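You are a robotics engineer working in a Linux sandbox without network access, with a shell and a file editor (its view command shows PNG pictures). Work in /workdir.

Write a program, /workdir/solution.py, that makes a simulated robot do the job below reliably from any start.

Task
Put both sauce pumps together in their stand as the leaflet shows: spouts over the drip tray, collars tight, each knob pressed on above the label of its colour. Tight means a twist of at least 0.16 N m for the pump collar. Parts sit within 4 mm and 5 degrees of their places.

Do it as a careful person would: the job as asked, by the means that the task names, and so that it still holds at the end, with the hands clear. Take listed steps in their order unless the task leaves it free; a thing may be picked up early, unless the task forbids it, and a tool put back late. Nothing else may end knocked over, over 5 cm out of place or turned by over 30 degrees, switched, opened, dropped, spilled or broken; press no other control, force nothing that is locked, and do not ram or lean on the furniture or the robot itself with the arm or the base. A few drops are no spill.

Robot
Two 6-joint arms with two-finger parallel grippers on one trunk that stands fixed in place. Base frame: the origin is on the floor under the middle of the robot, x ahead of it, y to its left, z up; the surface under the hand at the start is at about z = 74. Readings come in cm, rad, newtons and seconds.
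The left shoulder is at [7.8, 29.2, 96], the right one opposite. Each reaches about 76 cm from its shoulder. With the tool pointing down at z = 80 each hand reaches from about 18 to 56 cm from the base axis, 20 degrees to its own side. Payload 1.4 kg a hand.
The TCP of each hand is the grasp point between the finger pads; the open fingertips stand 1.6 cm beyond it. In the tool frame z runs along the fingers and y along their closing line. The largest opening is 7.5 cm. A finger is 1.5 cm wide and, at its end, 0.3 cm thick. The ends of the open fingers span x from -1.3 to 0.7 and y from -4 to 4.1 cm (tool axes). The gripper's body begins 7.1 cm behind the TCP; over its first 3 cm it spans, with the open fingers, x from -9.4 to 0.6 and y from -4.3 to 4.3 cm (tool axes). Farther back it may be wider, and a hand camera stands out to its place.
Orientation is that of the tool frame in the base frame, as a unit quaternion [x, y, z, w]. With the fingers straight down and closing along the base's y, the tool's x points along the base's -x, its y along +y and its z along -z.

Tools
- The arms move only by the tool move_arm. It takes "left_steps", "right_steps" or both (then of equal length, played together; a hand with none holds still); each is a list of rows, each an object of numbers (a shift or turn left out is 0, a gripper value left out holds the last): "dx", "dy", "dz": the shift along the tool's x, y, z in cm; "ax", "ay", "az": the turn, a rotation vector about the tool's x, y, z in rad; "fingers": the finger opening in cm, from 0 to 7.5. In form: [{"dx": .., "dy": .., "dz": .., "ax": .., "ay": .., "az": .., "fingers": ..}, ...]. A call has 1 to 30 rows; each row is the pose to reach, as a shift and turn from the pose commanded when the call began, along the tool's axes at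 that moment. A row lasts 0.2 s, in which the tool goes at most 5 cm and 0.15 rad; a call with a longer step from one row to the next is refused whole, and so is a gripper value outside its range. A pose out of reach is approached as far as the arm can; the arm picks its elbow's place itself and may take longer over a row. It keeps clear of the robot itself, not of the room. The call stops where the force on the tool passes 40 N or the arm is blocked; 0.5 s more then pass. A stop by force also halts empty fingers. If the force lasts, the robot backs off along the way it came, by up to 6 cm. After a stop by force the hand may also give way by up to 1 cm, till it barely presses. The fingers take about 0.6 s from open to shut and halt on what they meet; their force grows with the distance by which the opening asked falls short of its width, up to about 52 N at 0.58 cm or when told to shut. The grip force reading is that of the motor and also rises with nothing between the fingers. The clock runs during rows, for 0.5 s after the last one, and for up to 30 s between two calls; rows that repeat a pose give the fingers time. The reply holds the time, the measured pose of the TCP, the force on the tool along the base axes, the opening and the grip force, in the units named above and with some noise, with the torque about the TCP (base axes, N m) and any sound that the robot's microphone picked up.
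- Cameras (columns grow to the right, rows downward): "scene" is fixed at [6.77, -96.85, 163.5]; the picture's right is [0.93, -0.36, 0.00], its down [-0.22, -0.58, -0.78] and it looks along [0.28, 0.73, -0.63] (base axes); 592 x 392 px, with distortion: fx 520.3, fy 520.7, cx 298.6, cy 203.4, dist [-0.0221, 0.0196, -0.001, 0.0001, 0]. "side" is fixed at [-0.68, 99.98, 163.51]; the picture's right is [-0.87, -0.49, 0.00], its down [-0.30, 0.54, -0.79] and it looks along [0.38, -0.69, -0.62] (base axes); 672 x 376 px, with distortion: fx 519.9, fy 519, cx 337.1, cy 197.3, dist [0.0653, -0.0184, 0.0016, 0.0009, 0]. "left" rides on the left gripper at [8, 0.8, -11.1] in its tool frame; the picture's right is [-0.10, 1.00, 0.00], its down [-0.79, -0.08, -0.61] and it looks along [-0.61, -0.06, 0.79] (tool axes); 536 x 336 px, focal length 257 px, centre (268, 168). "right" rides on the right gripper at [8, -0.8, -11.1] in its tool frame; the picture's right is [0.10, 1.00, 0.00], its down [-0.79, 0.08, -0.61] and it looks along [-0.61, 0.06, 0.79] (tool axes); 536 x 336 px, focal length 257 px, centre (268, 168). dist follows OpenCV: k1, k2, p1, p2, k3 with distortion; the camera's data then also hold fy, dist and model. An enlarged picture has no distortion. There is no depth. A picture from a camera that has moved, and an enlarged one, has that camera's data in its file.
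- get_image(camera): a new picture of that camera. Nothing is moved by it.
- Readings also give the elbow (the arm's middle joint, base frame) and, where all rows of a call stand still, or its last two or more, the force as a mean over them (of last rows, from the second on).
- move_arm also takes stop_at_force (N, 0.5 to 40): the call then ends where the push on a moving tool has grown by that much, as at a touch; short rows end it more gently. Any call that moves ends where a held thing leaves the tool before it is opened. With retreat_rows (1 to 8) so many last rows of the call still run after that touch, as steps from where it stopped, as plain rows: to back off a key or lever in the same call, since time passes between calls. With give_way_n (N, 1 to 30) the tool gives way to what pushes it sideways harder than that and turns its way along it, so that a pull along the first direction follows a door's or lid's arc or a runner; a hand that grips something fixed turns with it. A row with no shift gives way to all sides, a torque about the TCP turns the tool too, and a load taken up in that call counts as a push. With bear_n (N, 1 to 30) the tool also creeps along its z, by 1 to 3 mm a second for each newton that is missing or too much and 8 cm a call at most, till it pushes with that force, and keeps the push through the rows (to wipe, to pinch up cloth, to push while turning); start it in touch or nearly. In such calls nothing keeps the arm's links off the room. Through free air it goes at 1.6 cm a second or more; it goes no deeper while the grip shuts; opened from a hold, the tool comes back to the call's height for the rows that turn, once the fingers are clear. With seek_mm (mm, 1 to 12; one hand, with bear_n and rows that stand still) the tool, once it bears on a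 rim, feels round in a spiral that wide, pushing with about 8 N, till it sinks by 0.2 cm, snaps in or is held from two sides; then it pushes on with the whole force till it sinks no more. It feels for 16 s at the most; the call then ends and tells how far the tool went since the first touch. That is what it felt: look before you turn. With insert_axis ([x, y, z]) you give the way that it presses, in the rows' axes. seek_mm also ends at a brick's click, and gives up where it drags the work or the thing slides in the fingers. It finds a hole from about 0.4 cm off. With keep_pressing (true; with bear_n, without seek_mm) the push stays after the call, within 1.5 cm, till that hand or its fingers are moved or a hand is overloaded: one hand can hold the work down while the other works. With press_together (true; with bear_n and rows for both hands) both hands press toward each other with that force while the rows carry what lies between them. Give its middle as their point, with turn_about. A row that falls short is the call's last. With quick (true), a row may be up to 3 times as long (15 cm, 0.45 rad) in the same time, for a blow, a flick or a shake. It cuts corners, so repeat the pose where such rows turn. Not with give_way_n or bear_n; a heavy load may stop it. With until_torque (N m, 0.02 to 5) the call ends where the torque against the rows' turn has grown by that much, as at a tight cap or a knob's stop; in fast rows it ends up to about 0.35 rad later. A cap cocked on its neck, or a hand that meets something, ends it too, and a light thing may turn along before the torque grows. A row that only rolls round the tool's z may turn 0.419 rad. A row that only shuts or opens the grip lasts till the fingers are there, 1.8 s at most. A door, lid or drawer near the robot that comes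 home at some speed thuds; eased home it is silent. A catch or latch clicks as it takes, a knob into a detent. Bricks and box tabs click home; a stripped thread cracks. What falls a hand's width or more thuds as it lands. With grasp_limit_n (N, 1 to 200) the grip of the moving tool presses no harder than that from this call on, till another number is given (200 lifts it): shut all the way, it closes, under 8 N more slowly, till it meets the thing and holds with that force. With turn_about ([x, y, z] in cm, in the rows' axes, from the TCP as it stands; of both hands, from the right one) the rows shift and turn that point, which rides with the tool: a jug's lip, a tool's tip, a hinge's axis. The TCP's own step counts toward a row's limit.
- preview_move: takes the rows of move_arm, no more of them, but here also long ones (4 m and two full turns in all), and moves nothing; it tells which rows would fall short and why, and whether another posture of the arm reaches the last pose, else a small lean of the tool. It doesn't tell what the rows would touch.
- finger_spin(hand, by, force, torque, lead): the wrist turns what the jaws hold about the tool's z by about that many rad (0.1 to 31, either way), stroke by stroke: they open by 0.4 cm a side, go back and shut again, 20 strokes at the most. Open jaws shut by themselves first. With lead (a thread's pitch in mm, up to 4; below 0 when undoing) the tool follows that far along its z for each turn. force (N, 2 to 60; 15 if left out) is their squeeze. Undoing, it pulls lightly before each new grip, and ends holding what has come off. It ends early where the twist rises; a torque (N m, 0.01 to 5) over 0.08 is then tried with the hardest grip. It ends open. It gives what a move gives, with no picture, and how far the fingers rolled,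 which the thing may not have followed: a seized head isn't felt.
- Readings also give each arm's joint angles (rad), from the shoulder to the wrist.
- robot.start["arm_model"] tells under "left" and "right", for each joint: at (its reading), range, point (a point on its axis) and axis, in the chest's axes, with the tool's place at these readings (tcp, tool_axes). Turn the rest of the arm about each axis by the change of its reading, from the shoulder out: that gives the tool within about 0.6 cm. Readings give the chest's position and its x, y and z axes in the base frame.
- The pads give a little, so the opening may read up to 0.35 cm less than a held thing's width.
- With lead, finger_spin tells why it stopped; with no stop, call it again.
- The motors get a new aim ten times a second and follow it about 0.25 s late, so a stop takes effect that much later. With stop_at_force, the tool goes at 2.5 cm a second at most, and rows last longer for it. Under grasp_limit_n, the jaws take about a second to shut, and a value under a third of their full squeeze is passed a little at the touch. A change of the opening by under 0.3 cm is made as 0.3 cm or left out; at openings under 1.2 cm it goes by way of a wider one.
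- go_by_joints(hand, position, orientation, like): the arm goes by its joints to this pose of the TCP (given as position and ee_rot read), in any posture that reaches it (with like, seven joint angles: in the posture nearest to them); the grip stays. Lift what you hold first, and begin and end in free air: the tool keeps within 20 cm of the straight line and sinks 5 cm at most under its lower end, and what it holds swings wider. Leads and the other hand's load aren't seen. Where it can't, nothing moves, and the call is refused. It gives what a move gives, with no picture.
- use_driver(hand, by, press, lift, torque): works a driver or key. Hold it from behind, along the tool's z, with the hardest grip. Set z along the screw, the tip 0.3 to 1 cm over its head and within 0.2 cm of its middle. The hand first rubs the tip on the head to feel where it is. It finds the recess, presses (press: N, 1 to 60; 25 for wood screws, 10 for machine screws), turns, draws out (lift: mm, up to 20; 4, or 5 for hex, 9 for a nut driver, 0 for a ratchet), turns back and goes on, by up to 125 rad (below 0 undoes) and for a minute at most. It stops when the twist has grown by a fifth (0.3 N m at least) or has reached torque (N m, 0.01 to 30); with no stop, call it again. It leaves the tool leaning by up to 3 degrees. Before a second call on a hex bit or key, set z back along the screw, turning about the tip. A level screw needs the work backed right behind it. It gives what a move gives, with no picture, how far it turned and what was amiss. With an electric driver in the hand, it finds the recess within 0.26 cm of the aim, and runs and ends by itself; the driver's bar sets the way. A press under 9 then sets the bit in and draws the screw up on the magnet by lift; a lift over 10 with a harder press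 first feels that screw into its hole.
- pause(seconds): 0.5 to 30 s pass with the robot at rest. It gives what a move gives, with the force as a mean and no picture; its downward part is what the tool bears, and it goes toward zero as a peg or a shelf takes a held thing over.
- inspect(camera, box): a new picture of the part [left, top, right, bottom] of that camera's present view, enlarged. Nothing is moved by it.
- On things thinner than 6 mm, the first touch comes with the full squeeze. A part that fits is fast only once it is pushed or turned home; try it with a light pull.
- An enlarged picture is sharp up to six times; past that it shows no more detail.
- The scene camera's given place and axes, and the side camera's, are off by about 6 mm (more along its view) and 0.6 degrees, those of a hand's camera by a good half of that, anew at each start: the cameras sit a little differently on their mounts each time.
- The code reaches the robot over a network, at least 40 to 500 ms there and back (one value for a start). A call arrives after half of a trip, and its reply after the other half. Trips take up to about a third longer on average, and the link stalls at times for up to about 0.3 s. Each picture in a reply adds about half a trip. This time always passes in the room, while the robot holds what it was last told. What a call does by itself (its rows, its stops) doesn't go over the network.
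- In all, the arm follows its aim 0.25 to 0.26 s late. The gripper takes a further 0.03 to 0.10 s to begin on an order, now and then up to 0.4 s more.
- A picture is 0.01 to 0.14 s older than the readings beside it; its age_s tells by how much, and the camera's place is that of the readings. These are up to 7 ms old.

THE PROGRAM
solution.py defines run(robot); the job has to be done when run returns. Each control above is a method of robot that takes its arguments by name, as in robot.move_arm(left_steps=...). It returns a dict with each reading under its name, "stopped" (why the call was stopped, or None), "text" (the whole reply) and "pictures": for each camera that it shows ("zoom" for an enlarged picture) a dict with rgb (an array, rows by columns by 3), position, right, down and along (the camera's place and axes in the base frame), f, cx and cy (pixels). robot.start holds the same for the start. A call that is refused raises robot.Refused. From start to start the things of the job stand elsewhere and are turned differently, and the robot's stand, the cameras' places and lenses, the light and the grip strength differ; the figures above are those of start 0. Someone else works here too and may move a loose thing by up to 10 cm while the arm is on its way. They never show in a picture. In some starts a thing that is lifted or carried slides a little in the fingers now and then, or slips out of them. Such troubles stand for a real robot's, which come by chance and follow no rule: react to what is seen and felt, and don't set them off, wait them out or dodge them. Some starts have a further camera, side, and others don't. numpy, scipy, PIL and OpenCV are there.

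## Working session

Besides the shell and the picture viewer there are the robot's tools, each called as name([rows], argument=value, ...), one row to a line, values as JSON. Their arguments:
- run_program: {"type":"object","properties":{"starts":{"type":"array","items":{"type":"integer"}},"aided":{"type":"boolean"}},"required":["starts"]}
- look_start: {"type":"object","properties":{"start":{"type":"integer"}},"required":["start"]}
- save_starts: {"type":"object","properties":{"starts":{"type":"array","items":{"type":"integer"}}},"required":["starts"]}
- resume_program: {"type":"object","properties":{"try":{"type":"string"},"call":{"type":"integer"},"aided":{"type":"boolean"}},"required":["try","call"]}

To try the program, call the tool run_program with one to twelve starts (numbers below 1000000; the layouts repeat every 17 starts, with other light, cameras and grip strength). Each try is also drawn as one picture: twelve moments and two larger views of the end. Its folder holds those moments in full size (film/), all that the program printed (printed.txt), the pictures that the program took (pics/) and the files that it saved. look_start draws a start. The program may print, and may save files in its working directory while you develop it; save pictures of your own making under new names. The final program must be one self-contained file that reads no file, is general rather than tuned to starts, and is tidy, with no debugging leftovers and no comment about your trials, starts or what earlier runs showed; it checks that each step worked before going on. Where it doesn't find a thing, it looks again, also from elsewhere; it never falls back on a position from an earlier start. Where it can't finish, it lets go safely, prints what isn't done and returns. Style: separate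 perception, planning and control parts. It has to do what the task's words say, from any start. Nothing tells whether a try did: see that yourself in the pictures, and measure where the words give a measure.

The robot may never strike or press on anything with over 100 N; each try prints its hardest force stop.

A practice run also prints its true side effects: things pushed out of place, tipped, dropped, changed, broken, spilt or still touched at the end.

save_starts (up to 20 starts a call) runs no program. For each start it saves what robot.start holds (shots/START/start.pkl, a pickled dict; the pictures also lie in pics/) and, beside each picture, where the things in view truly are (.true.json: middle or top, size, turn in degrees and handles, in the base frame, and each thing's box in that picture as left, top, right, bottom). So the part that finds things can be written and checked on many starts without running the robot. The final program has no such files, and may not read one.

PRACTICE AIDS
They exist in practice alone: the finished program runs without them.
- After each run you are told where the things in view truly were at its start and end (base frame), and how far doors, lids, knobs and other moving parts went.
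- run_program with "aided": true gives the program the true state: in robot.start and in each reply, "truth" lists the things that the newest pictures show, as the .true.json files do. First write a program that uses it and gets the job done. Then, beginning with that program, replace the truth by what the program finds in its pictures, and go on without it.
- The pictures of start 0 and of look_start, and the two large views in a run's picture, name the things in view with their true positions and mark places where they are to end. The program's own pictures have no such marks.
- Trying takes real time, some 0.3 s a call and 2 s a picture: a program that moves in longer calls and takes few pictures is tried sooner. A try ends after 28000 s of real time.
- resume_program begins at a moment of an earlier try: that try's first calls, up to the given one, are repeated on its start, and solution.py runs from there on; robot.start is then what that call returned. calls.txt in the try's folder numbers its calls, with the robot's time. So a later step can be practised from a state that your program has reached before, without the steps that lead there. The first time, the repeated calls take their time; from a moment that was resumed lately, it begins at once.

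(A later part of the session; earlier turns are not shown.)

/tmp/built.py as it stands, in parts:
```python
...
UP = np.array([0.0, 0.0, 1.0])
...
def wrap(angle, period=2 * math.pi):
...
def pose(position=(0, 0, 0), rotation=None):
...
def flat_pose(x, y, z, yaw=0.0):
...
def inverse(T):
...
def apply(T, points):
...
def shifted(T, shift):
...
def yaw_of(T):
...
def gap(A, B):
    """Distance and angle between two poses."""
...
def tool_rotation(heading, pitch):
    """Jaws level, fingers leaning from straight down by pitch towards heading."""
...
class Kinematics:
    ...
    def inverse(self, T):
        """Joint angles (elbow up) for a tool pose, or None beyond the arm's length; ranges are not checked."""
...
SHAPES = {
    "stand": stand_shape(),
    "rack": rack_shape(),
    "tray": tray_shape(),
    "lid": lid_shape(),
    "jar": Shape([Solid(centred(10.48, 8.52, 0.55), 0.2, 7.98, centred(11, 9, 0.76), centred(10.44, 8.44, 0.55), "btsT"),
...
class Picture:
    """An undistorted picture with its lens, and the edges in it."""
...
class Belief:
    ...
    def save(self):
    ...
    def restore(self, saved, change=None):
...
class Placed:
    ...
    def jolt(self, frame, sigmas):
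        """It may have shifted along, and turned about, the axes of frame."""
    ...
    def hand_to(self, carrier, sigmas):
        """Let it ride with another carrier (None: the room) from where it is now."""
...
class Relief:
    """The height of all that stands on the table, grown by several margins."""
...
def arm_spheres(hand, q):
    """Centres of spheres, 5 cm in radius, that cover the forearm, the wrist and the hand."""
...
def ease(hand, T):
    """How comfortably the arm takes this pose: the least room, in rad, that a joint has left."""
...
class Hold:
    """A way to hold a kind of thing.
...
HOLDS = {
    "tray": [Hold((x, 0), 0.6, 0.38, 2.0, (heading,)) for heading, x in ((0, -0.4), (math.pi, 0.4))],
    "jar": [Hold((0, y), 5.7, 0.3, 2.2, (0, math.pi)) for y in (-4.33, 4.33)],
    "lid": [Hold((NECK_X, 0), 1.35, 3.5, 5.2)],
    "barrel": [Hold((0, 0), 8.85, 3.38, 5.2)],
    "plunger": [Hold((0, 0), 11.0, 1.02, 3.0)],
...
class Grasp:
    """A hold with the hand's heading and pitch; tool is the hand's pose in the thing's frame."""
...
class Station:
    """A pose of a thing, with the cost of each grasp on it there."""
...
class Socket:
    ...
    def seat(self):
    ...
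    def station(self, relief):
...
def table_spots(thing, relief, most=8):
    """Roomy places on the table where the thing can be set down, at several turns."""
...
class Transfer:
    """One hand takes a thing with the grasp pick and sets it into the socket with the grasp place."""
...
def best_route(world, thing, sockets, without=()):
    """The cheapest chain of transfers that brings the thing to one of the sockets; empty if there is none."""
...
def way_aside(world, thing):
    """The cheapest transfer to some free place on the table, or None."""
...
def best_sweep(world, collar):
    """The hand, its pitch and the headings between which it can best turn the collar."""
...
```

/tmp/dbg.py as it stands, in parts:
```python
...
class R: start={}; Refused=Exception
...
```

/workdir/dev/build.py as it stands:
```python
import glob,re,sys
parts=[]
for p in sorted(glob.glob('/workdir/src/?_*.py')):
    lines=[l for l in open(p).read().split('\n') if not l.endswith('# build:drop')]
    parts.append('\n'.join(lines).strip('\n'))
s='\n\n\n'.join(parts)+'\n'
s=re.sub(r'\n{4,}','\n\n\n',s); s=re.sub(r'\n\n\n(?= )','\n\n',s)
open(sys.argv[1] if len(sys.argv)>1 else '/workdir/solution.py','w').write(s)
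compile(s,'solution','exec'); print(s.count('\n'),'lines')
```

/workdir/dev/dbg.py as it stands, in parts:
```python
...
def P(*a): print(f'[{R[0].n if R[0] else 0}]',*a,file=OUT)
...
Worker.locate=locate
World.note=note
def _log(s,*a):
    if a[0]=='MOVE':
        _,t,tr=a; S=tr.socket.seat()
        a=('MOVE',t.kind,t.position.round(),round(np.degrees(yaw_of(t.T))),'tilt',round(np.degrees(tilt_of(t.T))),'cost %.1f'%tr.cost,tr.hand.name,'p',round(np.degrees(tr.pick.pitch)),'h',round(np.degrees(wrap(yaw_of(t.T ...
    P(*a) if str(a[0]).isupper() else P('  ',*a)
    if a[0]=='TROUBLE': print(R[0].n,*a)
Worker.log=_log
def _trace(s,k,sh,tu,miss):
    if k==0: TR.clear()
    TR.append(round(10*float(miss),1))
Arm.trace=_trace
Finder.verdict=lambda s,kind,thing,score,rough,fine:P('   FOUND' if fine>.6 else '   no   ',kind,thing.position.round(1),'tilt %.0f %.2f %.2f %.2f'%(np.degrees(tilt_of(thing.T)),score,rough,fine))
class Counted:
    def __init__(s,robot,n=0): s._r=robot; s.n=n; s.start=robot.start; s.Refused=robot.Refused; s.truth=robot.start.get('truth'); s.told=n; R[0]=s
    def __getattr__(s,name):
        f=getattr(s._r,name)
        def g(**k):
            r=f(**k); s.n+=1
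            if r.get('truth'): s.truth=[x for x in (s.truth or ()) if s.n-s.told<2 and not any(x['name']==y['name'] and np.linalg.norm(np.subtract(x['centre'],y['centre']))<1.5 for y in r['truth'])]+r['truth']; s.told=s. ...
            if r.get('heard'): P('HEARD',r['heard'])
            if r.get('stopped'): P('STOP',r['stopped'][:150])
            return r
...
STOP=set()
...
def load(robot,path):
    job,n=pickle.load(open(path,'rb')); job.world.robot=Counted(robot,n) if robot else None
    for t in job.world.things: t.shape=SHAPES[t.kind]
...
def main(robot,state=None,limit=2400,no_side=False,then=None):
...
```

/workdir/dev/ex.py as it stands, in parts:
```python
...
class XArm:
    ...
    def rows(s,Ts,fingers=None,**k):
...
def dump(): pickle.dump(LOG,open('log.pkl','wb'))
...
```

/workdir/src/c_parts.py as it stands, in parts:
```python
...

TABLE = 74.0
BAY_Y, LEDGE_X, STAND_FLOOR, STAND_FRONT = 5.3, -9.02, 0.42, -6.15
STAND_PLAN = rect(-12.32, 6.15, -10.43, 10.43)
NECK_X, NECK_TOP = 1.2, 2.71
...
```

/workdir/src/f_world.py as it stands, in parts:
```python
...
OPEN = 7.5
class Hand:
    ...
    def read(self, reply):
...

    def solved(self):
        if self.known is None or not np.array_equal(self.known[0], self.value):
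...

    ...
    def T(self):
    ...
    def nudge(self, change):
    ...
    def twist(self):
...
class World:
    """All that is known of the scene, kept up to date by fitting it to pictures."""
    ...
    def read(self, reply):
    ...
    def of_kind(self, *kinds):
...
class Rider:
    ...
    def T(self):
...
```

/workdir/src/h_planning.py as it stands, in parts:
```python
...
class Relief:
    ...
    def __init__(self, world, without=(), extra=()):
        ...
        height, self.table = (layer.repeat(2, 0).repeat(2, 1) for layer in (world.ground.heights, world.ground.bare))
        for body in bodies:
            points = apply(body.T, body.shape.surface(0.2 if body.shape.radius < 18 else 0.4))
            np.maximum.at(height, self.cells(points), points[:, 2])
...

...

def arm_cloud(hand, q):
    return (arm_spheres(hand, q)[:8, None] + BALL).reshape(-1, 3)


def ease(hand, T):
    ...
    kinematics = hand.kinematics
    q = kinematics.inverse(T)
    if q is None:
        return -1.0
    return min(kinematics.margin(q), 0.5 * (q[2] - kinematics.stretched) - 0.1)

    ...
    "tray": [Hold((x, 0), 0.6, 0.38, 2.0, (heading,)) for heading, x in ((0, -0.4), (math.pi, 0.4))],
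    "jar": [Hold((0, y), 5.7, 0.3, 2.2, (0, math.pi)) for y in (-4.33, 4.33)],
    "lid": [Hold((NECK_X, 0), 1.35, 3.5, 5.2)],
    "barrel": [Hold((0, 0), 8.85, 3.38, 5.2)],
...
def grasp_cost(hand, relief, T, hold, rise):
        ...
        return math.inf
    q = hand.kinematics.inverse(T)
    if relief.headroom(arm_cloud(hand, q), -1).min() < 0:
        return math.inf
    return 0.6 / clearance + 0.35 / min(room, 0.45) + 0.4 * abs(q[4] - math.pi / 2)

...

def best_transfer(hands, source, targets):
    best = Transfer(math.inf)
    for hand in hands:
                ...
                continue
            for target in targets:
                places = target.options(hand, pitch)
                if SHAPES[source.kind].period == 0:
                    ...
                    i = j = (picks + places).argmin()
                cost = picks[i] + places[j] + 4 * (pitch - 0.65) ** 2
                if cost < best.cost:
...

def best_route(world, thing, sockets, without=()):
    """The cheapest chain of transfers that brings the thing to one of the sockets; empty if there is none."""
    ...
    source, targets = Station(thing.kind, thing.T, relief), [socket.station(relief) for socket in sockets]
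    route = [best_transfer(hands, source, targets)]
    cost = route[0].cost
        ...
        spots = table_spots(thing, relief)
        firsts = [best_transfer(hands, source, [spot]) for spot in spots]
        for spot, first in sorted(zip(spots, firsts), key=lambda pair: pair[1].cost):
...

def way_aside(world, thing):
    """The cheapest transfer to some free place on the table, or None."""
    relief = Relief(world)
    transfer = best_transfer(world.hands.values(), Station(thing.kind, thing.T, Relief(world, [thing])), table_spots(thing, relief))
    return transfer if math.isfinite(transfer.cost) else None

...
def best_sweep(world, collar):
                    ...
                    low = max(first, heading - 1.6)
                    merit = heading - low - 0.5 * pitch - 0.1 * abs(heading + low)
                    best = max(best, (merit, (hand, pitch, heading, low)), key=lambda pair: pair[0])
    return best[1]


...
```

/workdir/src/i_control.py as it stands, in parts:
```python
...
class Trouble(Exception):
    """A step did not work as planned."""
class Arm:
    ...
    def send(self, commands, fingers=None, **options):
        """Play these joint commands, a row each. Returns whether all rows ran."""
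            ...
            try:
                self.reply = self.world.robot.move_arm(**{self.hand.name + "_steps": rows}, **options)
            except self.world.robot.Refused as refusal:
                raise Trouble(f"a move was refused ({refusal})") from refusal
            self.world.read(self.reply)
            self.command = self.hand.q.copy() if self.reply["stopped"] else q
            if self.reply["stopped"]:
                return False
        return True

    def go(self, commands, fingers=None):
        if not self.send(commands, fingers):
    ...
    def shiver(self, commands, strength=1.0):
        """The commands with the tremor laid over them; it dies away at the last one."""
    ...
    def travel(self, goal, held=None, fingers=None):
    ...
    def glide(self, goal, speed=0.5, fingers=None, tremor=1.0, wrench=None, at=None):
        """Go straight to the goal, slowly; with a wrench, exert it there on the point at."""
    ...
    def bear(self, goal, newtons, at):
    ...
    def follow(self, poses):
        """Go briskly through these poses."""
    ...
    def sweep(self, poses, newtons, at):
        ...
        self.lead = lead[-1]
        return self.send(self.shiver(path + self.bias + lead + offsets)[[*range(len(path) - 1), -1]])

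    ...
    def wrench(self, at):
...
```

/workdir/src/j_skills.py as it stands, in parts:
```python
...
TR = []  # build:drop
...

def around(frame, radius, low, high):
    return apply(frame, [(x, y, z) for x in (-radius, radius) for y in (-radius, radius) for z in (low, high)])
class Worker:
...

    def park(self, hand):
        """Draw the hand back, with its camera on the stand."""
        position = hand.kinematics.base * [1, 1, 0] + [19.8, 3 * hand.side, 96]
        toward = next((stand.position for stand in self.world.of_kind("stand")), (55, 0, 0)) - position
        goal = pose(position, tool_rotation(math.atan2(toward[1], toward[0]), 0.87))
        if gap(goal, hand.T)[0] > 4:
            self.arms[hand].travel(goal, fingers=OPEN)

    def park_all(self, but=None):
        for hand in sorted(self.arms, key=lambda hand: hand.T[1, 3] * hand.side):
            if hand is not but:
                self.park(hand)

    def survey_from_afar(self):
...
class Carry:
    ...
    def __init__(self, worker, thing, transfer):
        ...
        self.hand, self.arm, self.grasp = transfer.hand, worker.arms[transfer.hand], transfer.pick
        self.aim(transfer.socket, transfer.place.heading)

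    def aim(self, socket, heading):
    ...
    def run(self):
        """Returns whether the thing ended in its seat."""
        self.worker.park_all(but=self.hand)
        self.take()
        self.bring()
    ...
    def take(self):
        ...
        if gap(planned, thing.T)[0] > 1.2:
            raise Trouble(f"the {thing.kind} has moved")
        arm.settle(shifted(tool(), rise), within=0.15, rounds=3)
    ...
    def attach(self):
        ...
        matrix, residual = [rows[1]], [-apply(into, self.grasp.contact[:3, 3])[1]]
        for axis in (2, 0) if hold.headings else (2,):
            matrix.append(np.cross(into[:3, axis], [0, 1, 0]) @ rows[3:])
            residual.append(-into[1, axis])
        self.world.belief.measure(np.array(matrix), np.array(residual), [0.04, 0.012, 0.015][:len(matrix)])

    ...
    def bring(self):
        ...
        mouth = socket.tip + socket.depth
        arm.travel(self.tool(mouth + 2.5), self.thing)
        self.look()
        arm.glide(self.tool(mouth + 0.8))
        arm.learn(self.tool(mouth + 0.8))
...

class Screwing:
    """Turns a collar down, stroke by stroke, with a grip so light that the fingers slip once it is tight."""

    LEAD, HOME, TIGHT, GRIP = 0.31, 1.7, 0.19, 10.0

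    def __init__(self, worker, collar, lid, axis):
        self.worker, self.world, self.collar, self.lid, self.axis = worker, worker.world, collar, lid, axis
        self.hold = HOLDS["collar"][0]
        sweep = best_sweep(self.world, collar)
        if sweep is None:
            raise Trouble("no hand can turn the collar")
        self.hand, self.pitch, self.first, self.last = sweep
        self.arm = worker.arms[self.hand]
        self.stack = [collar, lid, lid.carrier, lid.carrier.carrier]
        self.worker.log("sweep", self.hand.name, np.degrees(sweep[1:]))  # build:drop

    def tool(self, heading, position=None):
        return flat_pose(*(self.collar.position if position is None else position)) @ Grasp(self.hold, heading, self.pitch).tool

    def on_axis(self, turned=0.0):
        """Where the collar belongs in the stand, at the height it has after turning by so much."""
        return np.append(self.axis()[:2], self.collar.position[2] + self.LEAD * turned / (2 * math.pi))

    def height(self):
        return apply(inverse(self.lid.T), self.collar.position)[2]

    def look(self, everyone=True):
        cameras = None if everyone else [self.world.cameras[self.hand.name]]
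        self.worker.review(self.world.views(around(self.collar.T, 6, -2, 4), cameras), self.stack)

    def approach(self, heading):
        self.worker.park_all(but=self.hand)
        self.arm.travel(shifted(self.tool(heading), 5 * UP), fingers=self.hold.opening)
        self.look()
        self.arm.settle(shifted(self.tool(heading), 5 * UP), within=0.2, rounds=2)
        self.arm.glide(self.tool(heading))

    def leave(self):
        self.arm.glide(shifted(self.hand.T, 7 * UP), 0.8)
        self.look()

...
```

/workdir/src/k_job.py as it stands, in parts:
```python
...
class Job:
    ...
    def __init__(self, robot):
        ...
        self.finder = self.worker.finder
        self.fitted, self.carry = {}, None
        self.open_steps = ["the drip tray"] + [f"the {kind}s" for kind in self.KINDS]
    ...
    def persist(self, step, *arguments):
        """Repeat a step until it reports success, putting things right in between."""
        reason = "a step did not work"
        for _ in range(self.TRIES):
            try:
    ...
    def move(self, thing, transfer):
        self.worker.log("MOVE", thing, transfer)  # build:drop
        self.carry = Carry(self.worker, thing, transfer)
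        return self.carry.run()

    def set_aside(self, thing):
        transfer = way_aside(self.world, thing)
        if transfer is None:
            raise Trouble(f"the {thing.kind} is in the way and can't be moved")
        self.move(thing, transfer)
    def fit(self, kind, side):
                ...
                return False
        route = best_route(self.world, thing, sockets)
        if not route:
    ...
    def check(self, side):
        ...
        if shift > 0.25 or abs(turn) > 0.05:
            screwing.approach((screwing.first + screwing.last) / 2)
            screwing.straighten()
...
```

View /tmp/m.png

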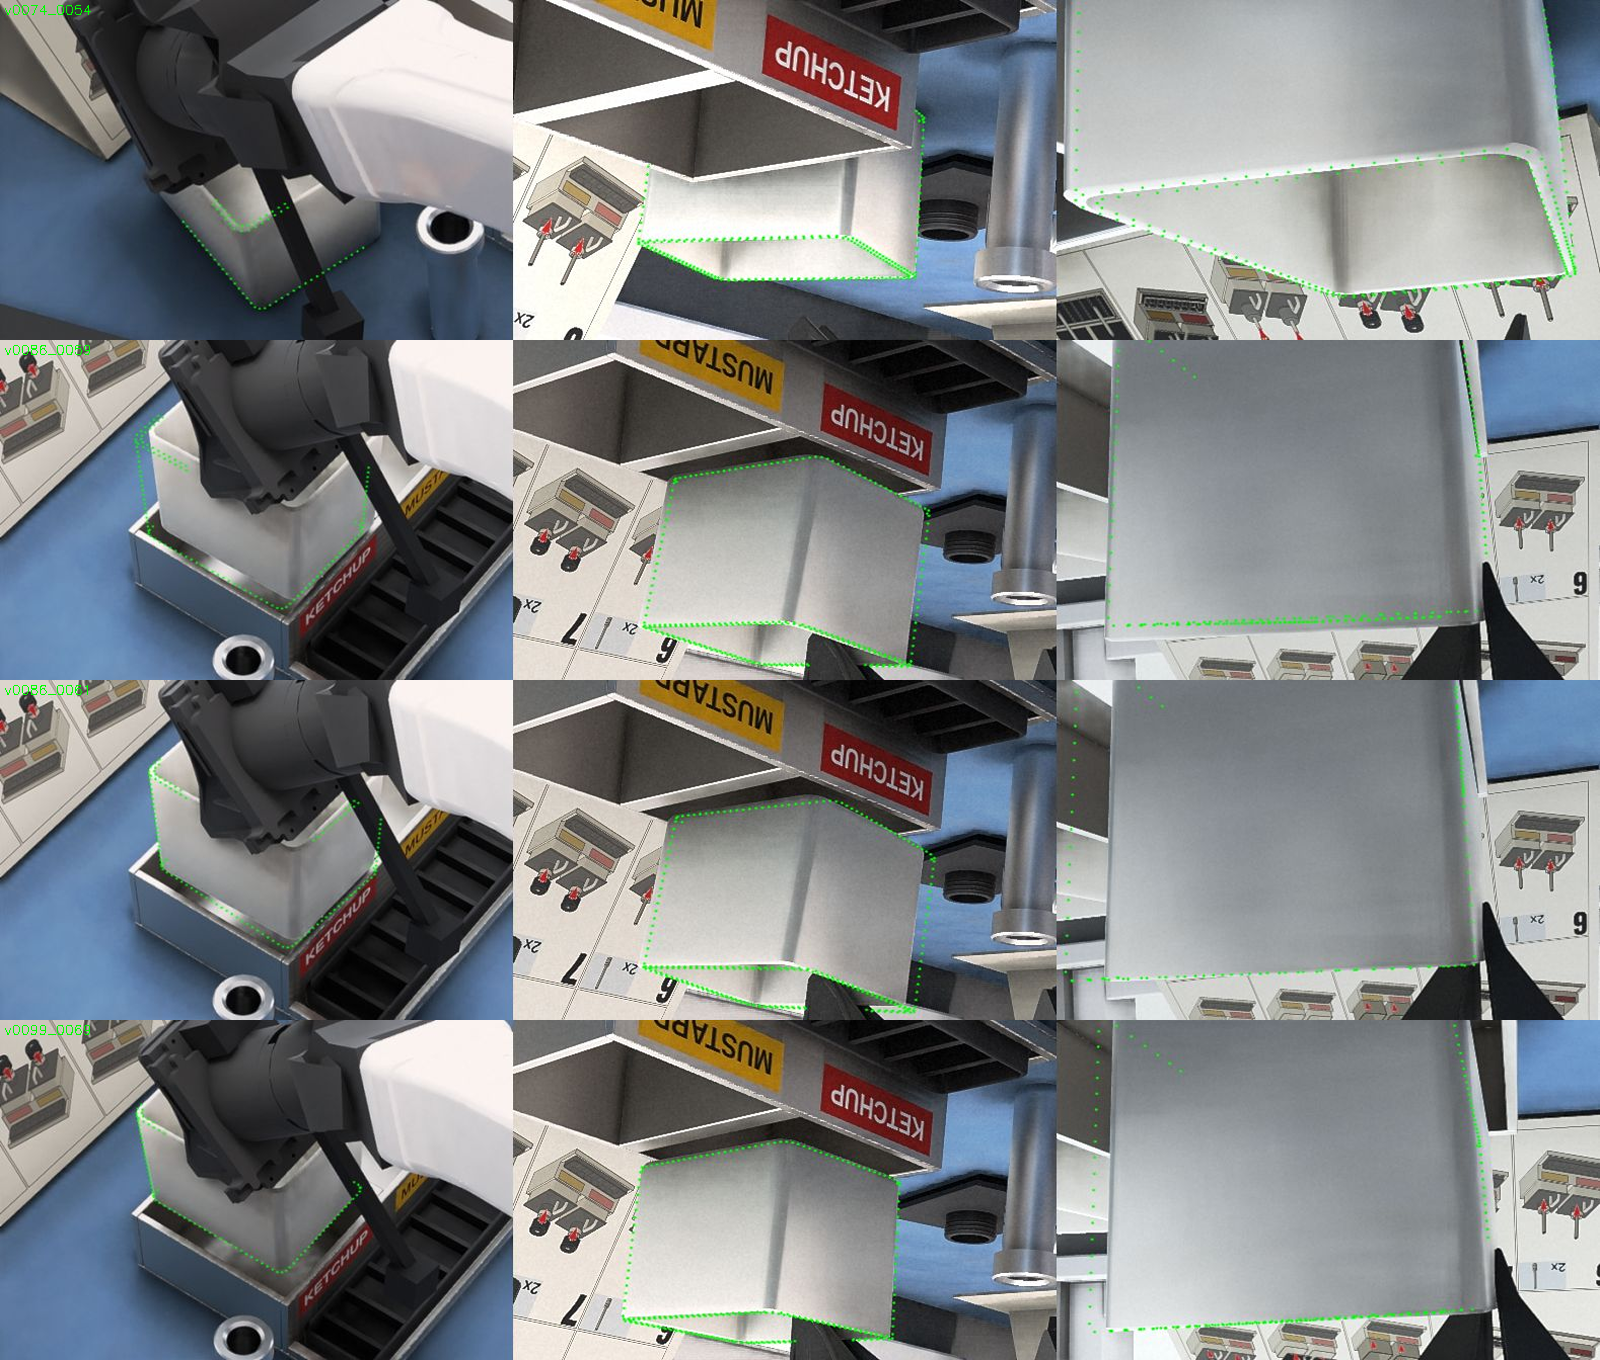

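```bash
cd /workdir; cp -r src /tmp/src_028; python3 - <<'EOF'
import re
def sub(path, old, new, n=1):
    s=open(path).read(); assert s.count(old)>=1, (path, old[:60]); open(path,'w').write(s.replace(old,new) if n==0 else s.replace(old,new,n))
H='src/h_planning.py'; I='src/i_control.py'; J='src/j_skills.py'; K='src/k_job.py'; C='src/c_parts.py'
sub(C,"TABLE = 74.0\n","TABLE = 74.0\nPLATFORM_FRONT, PLATFORM_TOP = 16.2, 85.5\n")
sub(H,"""        for body in bodies:
            points = apply(body.T""","""        height[:int((PLATFORM_FRONT - self.CORNER[0]) / self.CELL) + 1] = PLATFORM_TOP
        for body in bodies:
            points = apply(body.T""")
sub(H,"""    q = kinematics.inverse(T)
    if q is None:
        return -1.0
    return min(""","""    q = hand.rough_joints(T)
    if q is None:
        return -1.0
    return min(""")
sub(H,"    q = hand.kinematics.inverse(T)\n    if relief","    q = hand.rough_joints(T)\n    if relief")
sub(H,"""    return 0.6 / clearance + 0.35 / min(room, 0.45) + 0.4 * abs(q[4] - math.pi / 2)""",
"""    across = max(0.0, -hand.side * T[1, 3] - 12)
    return 0.6 / clearance + 0.35 / min(room, 0.45) + 0.4 * abs(q[4] - math.pi / 2) + 0.06 * across""")
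sub('src/f_world.py',"""    def solved(self):""","""    def rough_joints(self, T):
        \"\"\"As joints_for, but quicker, for planning.\"\"\"
        true = self.kinematics.inverse(inverse(self.base()) @ T)
        return None if true is None else true - self.value[6:12]

    def solved(self):""")
sub(H,"""    "jar": [Hold((0, y), 5.7, 0.3, 2.2, (0, math.pi)) for y in (-4.33, 4.33)],""",
"""    "jar": [Hold((0, y), 5.7, 0.3, 2.2, (0, math.pi)) for y in (-4.33, 4.33)]
    + [Hold((x, 0), 5.7, 0.3, 2.2, (-math.pi / 2, math.pi / 2)) for x in (-5.33, 5.33)],""")
# failed transfers
sub(H,"def best_transfer(hands, source, targets):\n    best = Transfer(math.inf)",
"def best_transfer(hands, source, targets, failed=()):\n    \"\"\"The cheapest transfer to one of the targets; those that resemble a failed one cost more.\"\"\"\n    best = Transfer(math.inf)")
sub(H,"""            for target in targets:
                places""","""            doubt = sum(0.5 + 1.5 * math.exp(-abs(pitch - old.pick.pitch) / 0.12) for old in failed if old.hand is hand)
            for target in targets:
                places""")
sub(H,"cost = picks[i] + places[j] + 4 * (pitch - 0.65) ** 2","cost = picks[i] + places[j] + 4 * (pitch - 0.65) ** 2 + doubt")
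sub(H,"def best_route(world, thing, sockets, without=()):","def best_route(world, thing, sockets, without=(), failed=()):")
sub(H,"route = [best_transfer(hands, source, targets)]","route = [best_transfer(hands, source, targets, failed)]")
sub(H,"firsts = [best_transfer(hands, source, [spot]) for spot in spots]","firsts = [best_transfer(hands, source, [spot], failed) for spot in spots]")
sub(H,"def way_aside(world, thing):","def way_aside(world, thing, failed=()):")
sub(H,"""    transfer = best_transfer(world.hands.values(), Station(thing.kind, thing.T, Relief(world, [thing])), table_spots(thing, relief))
""","""    source = Station(thing.kind, thing.T, Relief(world, [thing]))
    transfer = best_transfer(world.hands.values(), source, table_spots(thing, relief), failed)
""")
sub(H,"""                    merit = heading - low - 0.5 * pitch - 0.1 * abs(heading + low)
                    best = max(best, (merit, (hand, pitch, heading, low)), key=lambda pair: pair[0])""",
"""                    merit = heading - low - 0.5 * pitch - 0.1 * abs(heading + low)
                    above = shifted(station.T @ Grasp(HOLDS["collar"][0], (heading + low) / 2, pitch).tool, 7 * UP)
                    if merit > best[0] and ease(hand, above) > 0.04:
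                        best = merit, (hand, pitch, heading, low)""")
sub(H,"def arm_cloud(hand, q):","""def arms_apart(hand, q, other, other_q):
    return np.linalg.norm(arm_spheres(hand, q)[:, None] - arm_spheres(other, other_q), axis=2).min()


def arm_cloud(hand, q):""")
# control
sub(I,"""            try:
                self.reply = self.world.robot.move_arm(**{self.hand.name + "_steps": rows}, **options)
            except self.world.robot.Refused as refusal:
                raise Trouble(f"a move was refused ({refusal})") from refusal
            self.world.read(self.reply)
            self.command = self.hand.q.copy() if self.reply["stopped"] else q
            if self.reply["stopped"]:
                return False
        return True
""","""            self.call(self.world.robot.move_arm, **{self.hand.name + "_steps": rows}, **options)
            if self.reply["stopped"] or any("out of reach" in key for key in self.reply):
                self.stay()
                return False
            self.command = q
        return True

    def call(self, control, **arguments):
        try:
            self.reply = control(**arguments)
        except self.world.robot.Refused as refusal:
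            raise Trouble(f"a move was refused ({refusal})") from refusal
        self.world.read(self.reply)

    def stay(self):
        \"\"\"After a move that ended early, make the command agree with where the arm is.\"\"\"
        self.command, T = self.hand.q.copy(), self.hand.nominal
        if not self.reply["stopped"]:
            self.call(self.world.robot.go_by_joints, hand=self.hand.name, position=T[:3, 3].tolist(),
                      orientation=Rotation.from_matrix(T[:3, :3]).as_quat().tolist(),
                      like=list(self.reply[self.hand.name + "_joint angles"]))
""")
sub(I,"""        return self.send(self.shiver(path + self.bias + lead + offsets)[[*range(len(path) - 1), -1]])""",
"""        self.go(self.shiver(path + self.bias + lead + offsets)[[*range(len(path) - 1), -1]])""")
# parking
sub(J,'''    def park(self, hand):
        """Draw the hand back, with its camera on the stand."""
        position = hand.kinematics.base * [1, 1, 0] + [19.8, 3 * hand.side, 96]
        toward = next((stand.position for stand in self.world.of_kind("stand")), (55, 0, 0)) - position
        goal = pose(position, tool_rotation(math.atan2(toward[1], toward[0]), 0.87))
        if gap(goal, hand.T)[0] > 4:
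            self.arms[hand].travel(goal, fingers=OPEN)

    def park_all(self, but=None):
        for hand in sorted(self.arms, key=lambda hand: hand.T[1, 3] * hand.side):
            if hand is not but:
                self.park(hand)
''','''    def park(self, hand, busy=()):
        """Draw the hand back, with its camera on the stand; or aside, if the other hand needs room for the poses busy."""
        base = hand.kinematics.base * [1, 1, 0]
        position = base + [19.8, 3 * hand.side, 96]
        toward = next((stand.position for stand in self.world.of_kind("stand")), (55, 0, 0)) - position
        goal = pose(position, tool_rotation(math.atan2(toward[1], toward[0]), 0.87))
        other, q = self.other(hand), hand.rough_joints(goal)
        postures = [other.rough_joints(shifted(T, rise * UP)) for T in busy for rise in (0, 6, 12)]
        if any(posture is not None and arms_apart(hand, q, other, posture) < 15 for posture in postures):
            goal = flat_pose(*base, 0.9 * hand.side) @ pose(-base) @ goal
        if gap(goal, hand.T)[0] > 4:
            self.arms[hand].travel(goal, fingers=OPEN)

    def other(self, hand):
        return next(other for other in self.arms if other is not hand)

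    def park_all(self):
        for hand in sorted(self.arms, key=lambda hand: hand.T[1, 3] * hand.side):
            self.park(hand)

    def make_room(self, hand, *goals):
        self.park(self.other(hand), [hand.T, *goals])
''')
sub(J,"""        self.worker.park_all(but=self.hand)
        self.take()""","""        self.worker.make_room(self.hand, self.thing.T @ self.grasp.tool, self.placing)
        self.take()""")
sub(J,"""        self.aim(transfer.socket, transfer.place.heading)
""","""        self.placing = transfer.socket.seat() @ transfer.place.tool
        self.aim(transfer.socket, transfer.place.heading)
""")
sub(J,"""        arm.travel(self.tool(mouth + 2.5), self.thing)
""","""        arm.travel(self.tool(mouth + 2.5), self.thing)
        self.worker.make_room(self.hand, self.tool(0))
""")
sub(J,"""        for axis in (2, 0) if hold.headings else (2,):
            matrix.append(np.cross(into[:3, axis], [0, 1, 0]) @ rows[3:])
            residual.append(-into[1, axis])
""","""        for line in [UP] + [np.cross(self.grasp.tool[:3, 1], UP)] * bool(hold.headings):
            matrix.append(np.cross(into[:3, :3] @ line, [0, 1, 0]) @ rows[3:])
            residual.append(-into[1, :3] @ line)
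""")
# screwing
s=open(J).read()
a=s.index("class Screwing:"); 
s=s[:a]+'''class Screwing:
    """Turns a collar down with a grip so light that the fingers slip once it is tight, then tests the twist."""

    LEAD, HOME = 0.31, 1.7
    LIGHT_GRIP, FIRM_GRIP, TEST_TWIST, LEAST_TWIST = 10.0, 25.0, 0.42, 0.3

    def __init__(self, worker, collar, lid, axis):
        self.worker, self.world, self.collar, self.lid, self.axis = worker, worker.world, collar, lid, axis
        self.hold = HOLDS["collar"][0]
        sweep = best_sweep(self.world, collar)
        if sweep is None:
            raise Trouble("no hand can turn the collar")
        self.hand, self.pitch, self.first, self.last = sweep
        self.arm, self.middle = worker.arms[self.hand], (self.first + self.last) / 2
        self.stack = [collar, lid, lid.carrier, lid.carrier.carrier]
        self.worker.log("sweep", self.hand.name, np.degrees(sweep[1:]))  # build:drop

    def tool(self, heading, position=None):
        return flat_pose(*(self.collar.position if position is None else position)) @ Grasp(self.hold, heading, self.pitch).tool

    def on_axis(self, turned=0.0):
        """Where the collar belongs in the stand, at the height it has after turning by so much."""
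        return np.append(self.axis()[:2], self.collar.position[2] + self.LEAD * turned / (2 * math.pi))

    def height(self):
        return apply(inverse(self.lid.T), self.collar.position)[2]

    def look(self, everyone=True):
        cameras = None if everyone else [self.world.cameras[self.hand.name]]
        self.worker.review(self.world.views(around(self.collar.T, 6, -2, 4), cameras), self.stack)

    def approach(self):
        self.worker.make_room(self.hand, self.tool(self.first), self.tool(self.last))
        self.arm.travel(shifted(self.tool(self.middle), 5 * UP), fingers=self.hold.opening)
        self.look()
        self.arm.settle(shifted(self.tool(self.middle), 5 * UP), within=0.2, rounds=2)
        self.arm.glide(self.tool(self.middle))

    def leave(self):
        self.swing_to(self.middle)
        self.arm.glide(shifted(self.hand.T, 6 * UP), 0.8)
        self.look()

    def swing_to(self, heading):
        now = heading_of(self.hand.T)
        if abs(heading - now) > 0.1:
            self.arm.follow([self.tool(h) for h in np.linspace(now, heading, 2 + int(abs(heading - now) / 0.1))[1:]])

    def grip(self, heading, newtons):
        self.swing_to(heading)
        self.arm.settle(self.tool(heading), within=0.15, rounds=3)
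        self.arm.set_fingers(0, newtons)
        if abs(self.hand.opening - self.hold.width) > 0.4:
            raise Trouble("the fingers missed the collar")

    def release(self):
        self.arm.glide(self.hand.T)
        self.arm.set_fingers(self.hold.opening)

    def stroke(self, start, end, grip, push):
        self.grip(start, grip)
        headings = np.linspace(start, end, 2 + int(abs(end - start) / 0.08))
        drift = (self.collar.position - self.on_axis()) * np.linspace(1, -3, len(headings)).clip(0)[:, None]
        self.arm.sweep([self.tool(h, self.on_axis(h - start) + d) for h, d in zip(headings, drift)], push, self.collar.position)
        self.release()
        sinking = self.LEAD * (end - start) / (2 * math.pi)
        self.collar.nudge(np.array([0, 0, max(sinking, min(0, self.HOME - self.height())), 0, 0, 0]))
        self.look(everyone=False)
        self.worker.log("stroke", TR, "grip %.0f height %.2f" % (grip, self.height()), self.collar.position - self.on_axis())  # build:drop

    def withstands(self):
        """Whether the collar, firmly held, twice bears a good twist without giving way."""
        self.grip(self.middle + 0.15, self.FIRM_GRIP)
        at, twists = self.collar.position, []
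        while len(twists) < 6 and min(twists[-2:] + [len(twists) - 1]) < self.LEAST_TWIST:
            self.arm.glide(self.tool(heading_of(self.hand.T)), wrench=(0, 0, -2, 0, 0, -self.TEST_TWIST), at=at)
            twists.append(-self.arm.wrench(at)[5])
            TR.append(round(self.arm.reply[self.hand.name + "_wrist_torque"][2], 2))  # build:drop
        self.worker.log("twists", np.array(twists), TR[-len(twists):])  # build:drop
        self.release()
        self.look()
        return min(twists[-2:]) >= self.LEAST_TWIST

    def tighten(self):
        self.collar.hand_to(self.lid, np.zeros(6))
        self.approach()
        grip, heights = self.LIGHT_GRIP, [self.height()]
        for count in range(60):
            home = self.height() < self.HOME + 0.04
            self.stroke(self.first, max(self.last, self.first - 0.9) if home else self.last, grip, 4 if self.height() > 2.1 else 2)
            if count % 5 == 4:
                self.look()
            heights.append(self.height())
            if home or self.stalled(heights):
                heights = [self.height()]
                if not self.withstands():
                    grip = min(1.15 * grip, 1.6 * self.LIGHT_GRIP)
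                elif self.height() > self.HOME + 0.2:
                    self.back_off()
                else:
                    return self.straighten()
        raise Trouble("the collar does not get tight")

    def stalled(self, heights):
        """Whether the last turn has failed to bring the collar down."""
        strokes = 1 + int(5 / (self.first - self.last))
        return len(heights) > strokes and heights[-1 - strokes] - heights[-1] < 0.08

    def back_off(self):
        """Undo a collar that has jammed on its way."""
        for _ in range(1 + int(5 / (self.first - self.last))):
            self.stroke(self.last, self.first, self.FIRM_GRIP, 1)

    def astray(self):
        """How far the pump is from the middle of its bay, and by how much it is turned."""
        return np.linalg.norm(self.collar.position - self.on_axis()), wrap(yaw_of(self.lid.T) - yaw_of(self.stack[-1].T))

    def straighten(self):
        """Bring the jar back to the middle of its play, by the collar."""
        for _ in range(4):
            shift, turn = self.astray()
            self.worker.log("astray", round(shift, 2), round(math.degrees(turn), 1))  # build:drop
            if shift < 0.13 and abs(turn) < 0.025:
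                break
            self.grip(self.middle, self.LIGHT_GRIP)
            moved = flat_pose(*self.on_axis(), -turn) @ inverse(flat_pose(*self.collar.position))
            self.arm.bear(moved @ self.hand.T, 1, self.collar.position)
            self.release()
            self.lid.value = inverse(self.lid.carrier.T) @ moved @ self.lid.T
            self.lid.jolt(self.collar.T, [0.1, 0.1, 0, 0, 0, 0.025])
            self.look()
        self.leave()
'''
open(J,'w').write(s)
sub(K,"screwing.approach((screwing.first + screwing.last) / 2)","screwing.approach()")
sub(K,"self.fitted, self.carry = {}, None","self.fitted, self.carry, self.failed = {}, None, []")
sub(K,"""        reason = "a step did not work"
""","""        reason, self.failed = "a step did not work", []
""")
sub(K,"""        self.carry = Carry(self.worker, thing, transfer)
        return self.carry.run()
""","""        self.carry = Carry(self.worker, thing, transfer)
        try:
            return self.carry.run()
        except Trouble as trouble:
            self.failed += [] if isinstance(trouble, (Lost, Moved)) else [transfer]
            raise
""")
sub(K,"way_aside(self.world, thing)","way_aside(self.world, thing, self.failed)")
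sub(K,"route = best_route(self.world, thing, sockets)","route = best_route(self.world, thing, sockets, failed=self.failed)")
sub(J,"""def around(frame""","""class Moved(Trouble):
    \"\"\"A thing was found a little way off, so that the plan for it no longer holds.\"\"\"


def around(frame""")
sub(J,"""raise Trouble(f"the {thing.kind} has moved")""","""raise Moved(f"the {thing.kind} has moved")""")
# dev: dump poor fits
sub('dev/dbg.py',"World.note=note\n","""World.note=note
_refit=World.refit; DUMPS=[0]
def refit(s,views,things,loosen):
    before=s.belief.save(); sup=_refit(s,views,things,loosen)
    if min(sup.values(),default=1)<.6 and DUMPS[0]<6 and R[0]:
        DUMPS[0]+=1; after=s.belief.save(); s.belief.restore(before); r=s.robot; s.robot=None; g=s.ground; s.ground=None
        for t in s.things: t.shape=None
        raw={c:(cv2.imencode('.png',p.rgb)[1],p.f,p.centre,p.stated) for c,p in views.items()}
        pickle.dump((s,raw,things,R[0].truth),open(f'poor_{R[0].n:04d}_{DUMPS[0]}.pkl','wb')); s.robot=r; s.ground=g
        for t in s.things: t.shape=SHAPES[t.kind]
        s.belief.restore(after)
    return sup
World.refit=refit
def load_poor(path):
    w,raw,things,truth=pickle.load(open(path,'rb'))
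    for t in w.things: t.shape=SHAPES[t.kind]
    views={c:Picture(dict(rgb=cv2.imdecode(b,1),f=f,cx=ce[0]+.5,cy=ce[1]+.5,position=S[:3,3],right=S[:3,0],down=S[:3,1],along=S[:3,2])) for c,(b,f,ce,S) in raw.items()}
    return w,views,things,truth
""")
sub('dev/dbg.py',"            if r.get('stopped'):","            if any('out of reach' in k for k in r): P('SHORT')\n            if r.get('stopped'):")
sub('dev/dbg.py',"    job,n=pickle.load(open(path,'rb'));","    job,n=pickle.load(open(path,'rb')); job.failed=[];")
EOF
cat > solution.py <<'EOF'
import sys; sys.path.insert(0,'/workdir/dev')
from dbg import *
def run(robot):
    n=int(os.getcwd().split('start')[-1])
    STOP.update({'jar1','jar-1'} if n==63 else set())
    def ck(job,name):
        checkpoint(job,name)
        if ('jar',1) in job.fitted and ('jar',-1) in job.fitted: raise SystemExit
    Job.checkpoint=ck
    main(robot,no_side=n%2==1,limit=600)
EOF
python3 dev/build.py /tmp/built.py && python3 -c "
import sys; sys.path.insert(0,'dev'); import dbg"
```

```text
2496 lines
```

run_program(starts=[63,4,6,10], aided=true)

```text
start 63: the program ran to its end; ended at 173 s after 107 calls; force stops 0; side effects: none; picture: runs/031_start63/film.png
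truly, at the start (base frame, cm): sauce jar middle [67.3, 12.8, 78.0], turned -106.0 degrees; pump lid middle [67.4, 29.0, 76.8], turned -71.0 degrees; pump barrel middle [54.0, 12.9, 79.0], turned -15.0 degrees; pump plunger middle [45.5, 26.2, 81.1], turned -90.0 degrees; sauce jar middle [68.6, -22.3, 78.0], turned 178.0 degrees; pump lid middle [61.9, -36.0, 76.8], turned -94.0 degrees; pump barrel middle [37.9, 23.0, 79.0], turned 103.0 degrees; pump plunger middle [45.5, 15.2, 81.1], turned -90.0 degrees; drip tray middle [41.1, -10.9, 74.9], turned 89.0 degrees; pump collar middle [56.3, -24.0, 75.4], turned -158.0 degrees; red pump knob middle [36.2, -34.8, 75.5], turned 135.0 degrees; pump collar middle [46.0, -26.8, 75.4], turned 23.0 degrees; yellow pump knob middle [47.3, -35.8, 75.5], turned -103.0 degrees; pizza box right lid wing middle [40.9, 64.7, 74.1], turned to 0.0 degrees (shut 90.0, open 0.0); pizza box lid flap middle [51.5, 53.9, 74.1], turned to 0.0 degrees (shut 90.0, open 0.0); herb dip pot middle [54.5, 42.5, 75.1], turned -80.0 degrees
truly, at the end (base frame, cm): sauce jar middle [61.4, 1.9, 78.4], turned -91.0 degrees; pump lid middle [67.4, 29.0, 76.8], turned -71.0 degrees; pump barrel middle [54.0, 12.9, 79.0], turned -15.0 degrees; pump plunger middle [45.5, 26.2, 81.1], turned -90.0 degrees; sauce jar middle [68.6, -22.3, 78.0], turned 178.0 degrees; pump lid middle [61.9, -36.0, 76.8], turned -94.0 degrees; pump barrel middle [37.9, 23.0, 79.0], turned 103.0 degrees; pump plunger middle [45.5, 15.2, 81.1], turned -90.0 degrees; drip tray middle [52.7, -3.6, 75.3], turned 90.0 degrees; pump collar middle [56.3, -24.0, 75.4], turned -158.0 degrees; red pump knob middle [36.2, -34.8, 75.5], turned 135.0 degrees; pump collar middle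 [46.0, -26.8, 75.4], turned 23.0 degrees; yellow pump knob middle [47.3, -35.8, 75.5], turned -103.0 degrees; sauce pump leaflet middle [86.5, -5.5, 87.3], turned -90.0 degrees; chilli dip pot middle [65.5, 42.5, 75.1], turned -105.0 degrees; herb dip pot middle [54.5, 42.5, 75.1], turned -80.0 degrees
truly, parts that move: pizza box right lid wing turns from 90 (shut) to 0 (open) degrees: 0 at the start, 0 to 0 on the way, 0 at the end; pizza box lid flap turns from 90 (shut) to 0 (open) degrees: 0 at the start, 0 to 0 on the way, 0 at the end
EXIT  107

start 4: the program ran to its end; ended at 283 s after 151 calls; force stops 0; side effects: none; picture: runs/031_start4/film.png
truly, at the start (base frame, cm): sauce jar middle [65.5, 18.2, 78.0], turned -6.0 degrees; pump lid middle [63.8, 33.2, 76.8], turned -81.0 degrees; pump barrel middle [44.8, 51.2, 79.0], turned -70.0 degrees; pump plunger middle [45.5, 31.2, 81.1], turned -90.0 degrees; sauce jar middle [61.1, -15.4, 78.0], turned 97.0 degrees; pump lid middle [75.8, -24.8, 76.8], turned -17.0 degrees; pump barrel middle [37.4, 21.6, 79.0], turned -131.0 degrees; pump plunger middle [45.5, 20.2, 81.1], turned -90.0 degrees; drip tray middle [43.0, 0.5, 74.9], turned 96.0 degrees; pump collar middle [36.9, -18.2, 75.4], turned 72.0 degrees; red pump knob middle [55.7, -25.5, 75.5], turned -54.0 degrees; pump collar middle [47.8, -25.3, 75.4], turned -8.0 degrees; yellow pump knob middle [36.1, -25.5, 75.5], turned 85.0 degrees
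truly, at the end (base frame, cm): sauce jar middle [61.7, 6.8, 78.4], turned -90.0 degrees; pump lid middle [63.8, 33.2, 76.8], turned -81.0 degrees; pump barrel middle [44.8, 51.2, 79.0], turned -70.0 degrees; pump plunger middle [45.5, 31.2, 81.1], turned -90.0 degrees; sauce jar middle [61.4, -3.8, 78.4], turned 90.0 degrees; pump lid middle [69.3, -31.8, 76.8], turned -19.0 degrees; pump barrel middle [37.4, 21.6, 79.0], turned -131.0 degrees; pump plunger middle [45.5, 20.2, 81.1], turned -90.0 degrees; drip tray middle [52.7, 1.4, 75.3], turned 90.0 degrees; pump collar middle [36.9, -18.2, 75.4], turned 72.0 degrees; red pump knob middle [55.7, -25.5, 75.5], turned -54.0 degrees; pump collar middle [47.8, -25.3, 75.4], turned -8.0 degrees; yellow pump knob middle [36.1, -25.5, 75.5], turned 85.0 degrees; sauce pump leaflet middle [84.8, 14.3, 87.3], turned -92.0 degrees; herb dip pot middle [54.5, 47.5, 75.1], turned -80.0 degrees; pizza box lid flap middle [51.5, 58.9, 74.1], turned to 0.0 degrees (shut 90.0, open 0.0)
truly, parts that move: pizza box lid flap turns from 90 (shut) to 0 (open) degrees: 0 at the start, 0 to 0 on the way, 0 at the end
EXIT  151

start 6: the program ran to its end; ended at 289 s after 181 calls; force stops 0; side effects: none; picture: runs/031_start6/film.png
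truly, at the start (base frame, cm): sauce jar middle [63.0, 6.9, 78.0], turned -59.0 degrees; pump lid middle [59.4, 22.0, 76.8], turned 89.0 degrees; pump barrel middle [46.9, -7.7, 79.0], turned 0.0 degrees; pump plunger middle [45.5, 16.2, 81.1], turned -90.0 degrees; sauce jar middle [62.1, -32.7, 78.0], turned -12.0 degrees; pump lid middle [79.6, -46.9, 76.8], turned 44.0 degrees; pump barrel middle [45.5, 31.2, 79.0], turned -56.0 degrees; pump plunger middle [45.5, 5.2, 81.1], turned -90.0 degrees; drip tray middle [38.8, -12.1, 74.9], turned -102.0 degrees; pump collar middle [49.0, -44.7, 75.4], turned -27.0 degrees; red pump knob middle [47.4, -34.3, 75.5], turned 99.0 degrees; pump collar middle [37.2, -36.2, 75.4], turned 68.0 degrees; yellow pump knob middle [48.1, -26.8, 75.5], turned 162.0 degrees; herb dip pot middle [54.5, 32.5, 75.1], turned -80.0 degrees
truly, at the end (base frame, cm): sauce jar middle [61.4, -8.3, 78.4], turned -90.0 degrees; pump lid middle [59.4, 22.0, 76.8], turned 89.0 degrees; pump barrel middle [39.3, -28.5, 79.0], turned -33.0 degrees; pump plunger middle [45.5, 16.2, 81.1], turned -90.0 degrees; sauce jar middle [61.4, -18.9, 78.4], turned 90.0 degrees; pump lid middle [79.6, -46.9, 76.8], turned 44.0 degrees; pump barrel middle [45.5, 31.2, 79.0], turned -56.0 degrees; pump plunger middle [45.5, 5.2, 81.1], turned -90.0 degrees; drip tray middle [52.4, -13.5, 75.3], turned -90.0 degrees; pump collar middle [49.0, -44.7, 75.4], turned -27.0 degrees; red pump knob middle [47.4, -34.3, 75.5], turned 99.0 degrees; pump collar middle [37.2, -36.2, 75.4], turned 68.0 degrees; yellow pump knob middle [48.1, -26.8, 75.5], turned 162.0 degrees; sauce pump leaflet middle [85.1, -9.0, 87.3], turned -90.0 degrees; pizza box right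 lid wing middle [40.9, 54.7, 74.1], turned to 0.0 degrees (shut 90.0, open 0.0); pizza box lid flap middle [51.5, 43.9, 74.1], turned to 0.0 degrees (shut 90.0, open 0.0)
truly, parts that move: pizza box right lid wing turns from 90 (shut) to 0 (open) degrees: 0 at the start, 0 to 0 on the way, 0 at the end; pizza box lid flap turns from 90 (shut) to 0 (open) degrees: 0 at the start, 0 to 0 on the way, 0 at the end
EXIT  181

start 10: the program ran to its end; ended at 272 s after 161 calls; force stops 0; side effects: none; picture: runs/031_start10/film.png
truly, at the start (base frame, cm): sauce jar middle [56.2, 23.2, 78.0], turned 171.0 degrees; pump lid middle [79.3, 39.1, 76.8], turned 80.0 degrees; pump barrel middle [38.5, 20.8, 79.0], turned 112.0 degrees; pump plunger middle [45.5, 36.2, 81.1], turned -90.0 degrees; sauce jar middle [63.3, -11.3, 78.0], turned -179.0 degrees; pump lid middle [69.4, -30.6, 76.8], turned 32.0 degrees; pump barrel middle [38.7, 48.9, 79.0], turned 119.0 degrees; pump plunger middle [45.5, 25.2, 81.1], turned -90.0 degrees; drip tray middle [41.4, 5.2, 74.9], turned -86.0 degrees; pump collar middle [48.6, -9.8, 75.4], turned 59.0 degrees; red pump knob middle [35.7, -9.1, 75.5], turned 157.0 degrees; pump collar middle [46.6, -18.8, 75.4], turned 103.0 degrees; yellow pump knob middle [36.9, -20.0, 75.5], turned -6.0 degrees; herb dip pot middle [54.5, 52.5, 75.1], turned -80.0 degrees
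truly, at the end (base frame, cm): sauce jar middle [61.5, 11.7, 78.4], turned 90.0 degrees; pump lid middle [79.3, 39.1, 76.8], turned 80.0 degrees; pump barrel middle [38.5, 20.8, 79.0], turned 112.0 degrees; pump plunger middle [45.5, 36.2, 81.1], turned -90.0 degrees; sauce jar middle [61.5, 1.1, 78.4], turned -90.0 degrees; pump lid middle [69.4, -30.6, 76.8], turned 32.0 degrees; pump barrel middle [38.7, 48.9, 79.0], turned 119.0 degrees; pump plunger middle [45.5, 25.2, 81.1], turned -90.0 degrees; drip tray middle [52.5, 6.5, 75.3], turned -90.0 degrees; pump collar middle [48.6, -9.8, 75.4], turned 59.0 degrees; red pump knob middle [35.7, -9.1, 75.5], turned 157.0 degrees; pump collar middle [46.6, -18.8, 75.4], turned 103.0 degrees; yellow pump knob middle [36.9, -20.0, 75.5], turned -6.0 degrees; sauce pump leaflet middle [84.6, 7.5, 87.3], turned -88.0 degrees; herb dip pot middle [54.5, 52.5, 75.1], turned -80.0 degrees
truly, parts that move: pizza box lid flap turns from 90 (shut) to 0 (open) degrees: 0 at the start, 0 to 0 on the way, 0 at the end
EXIT  161
```

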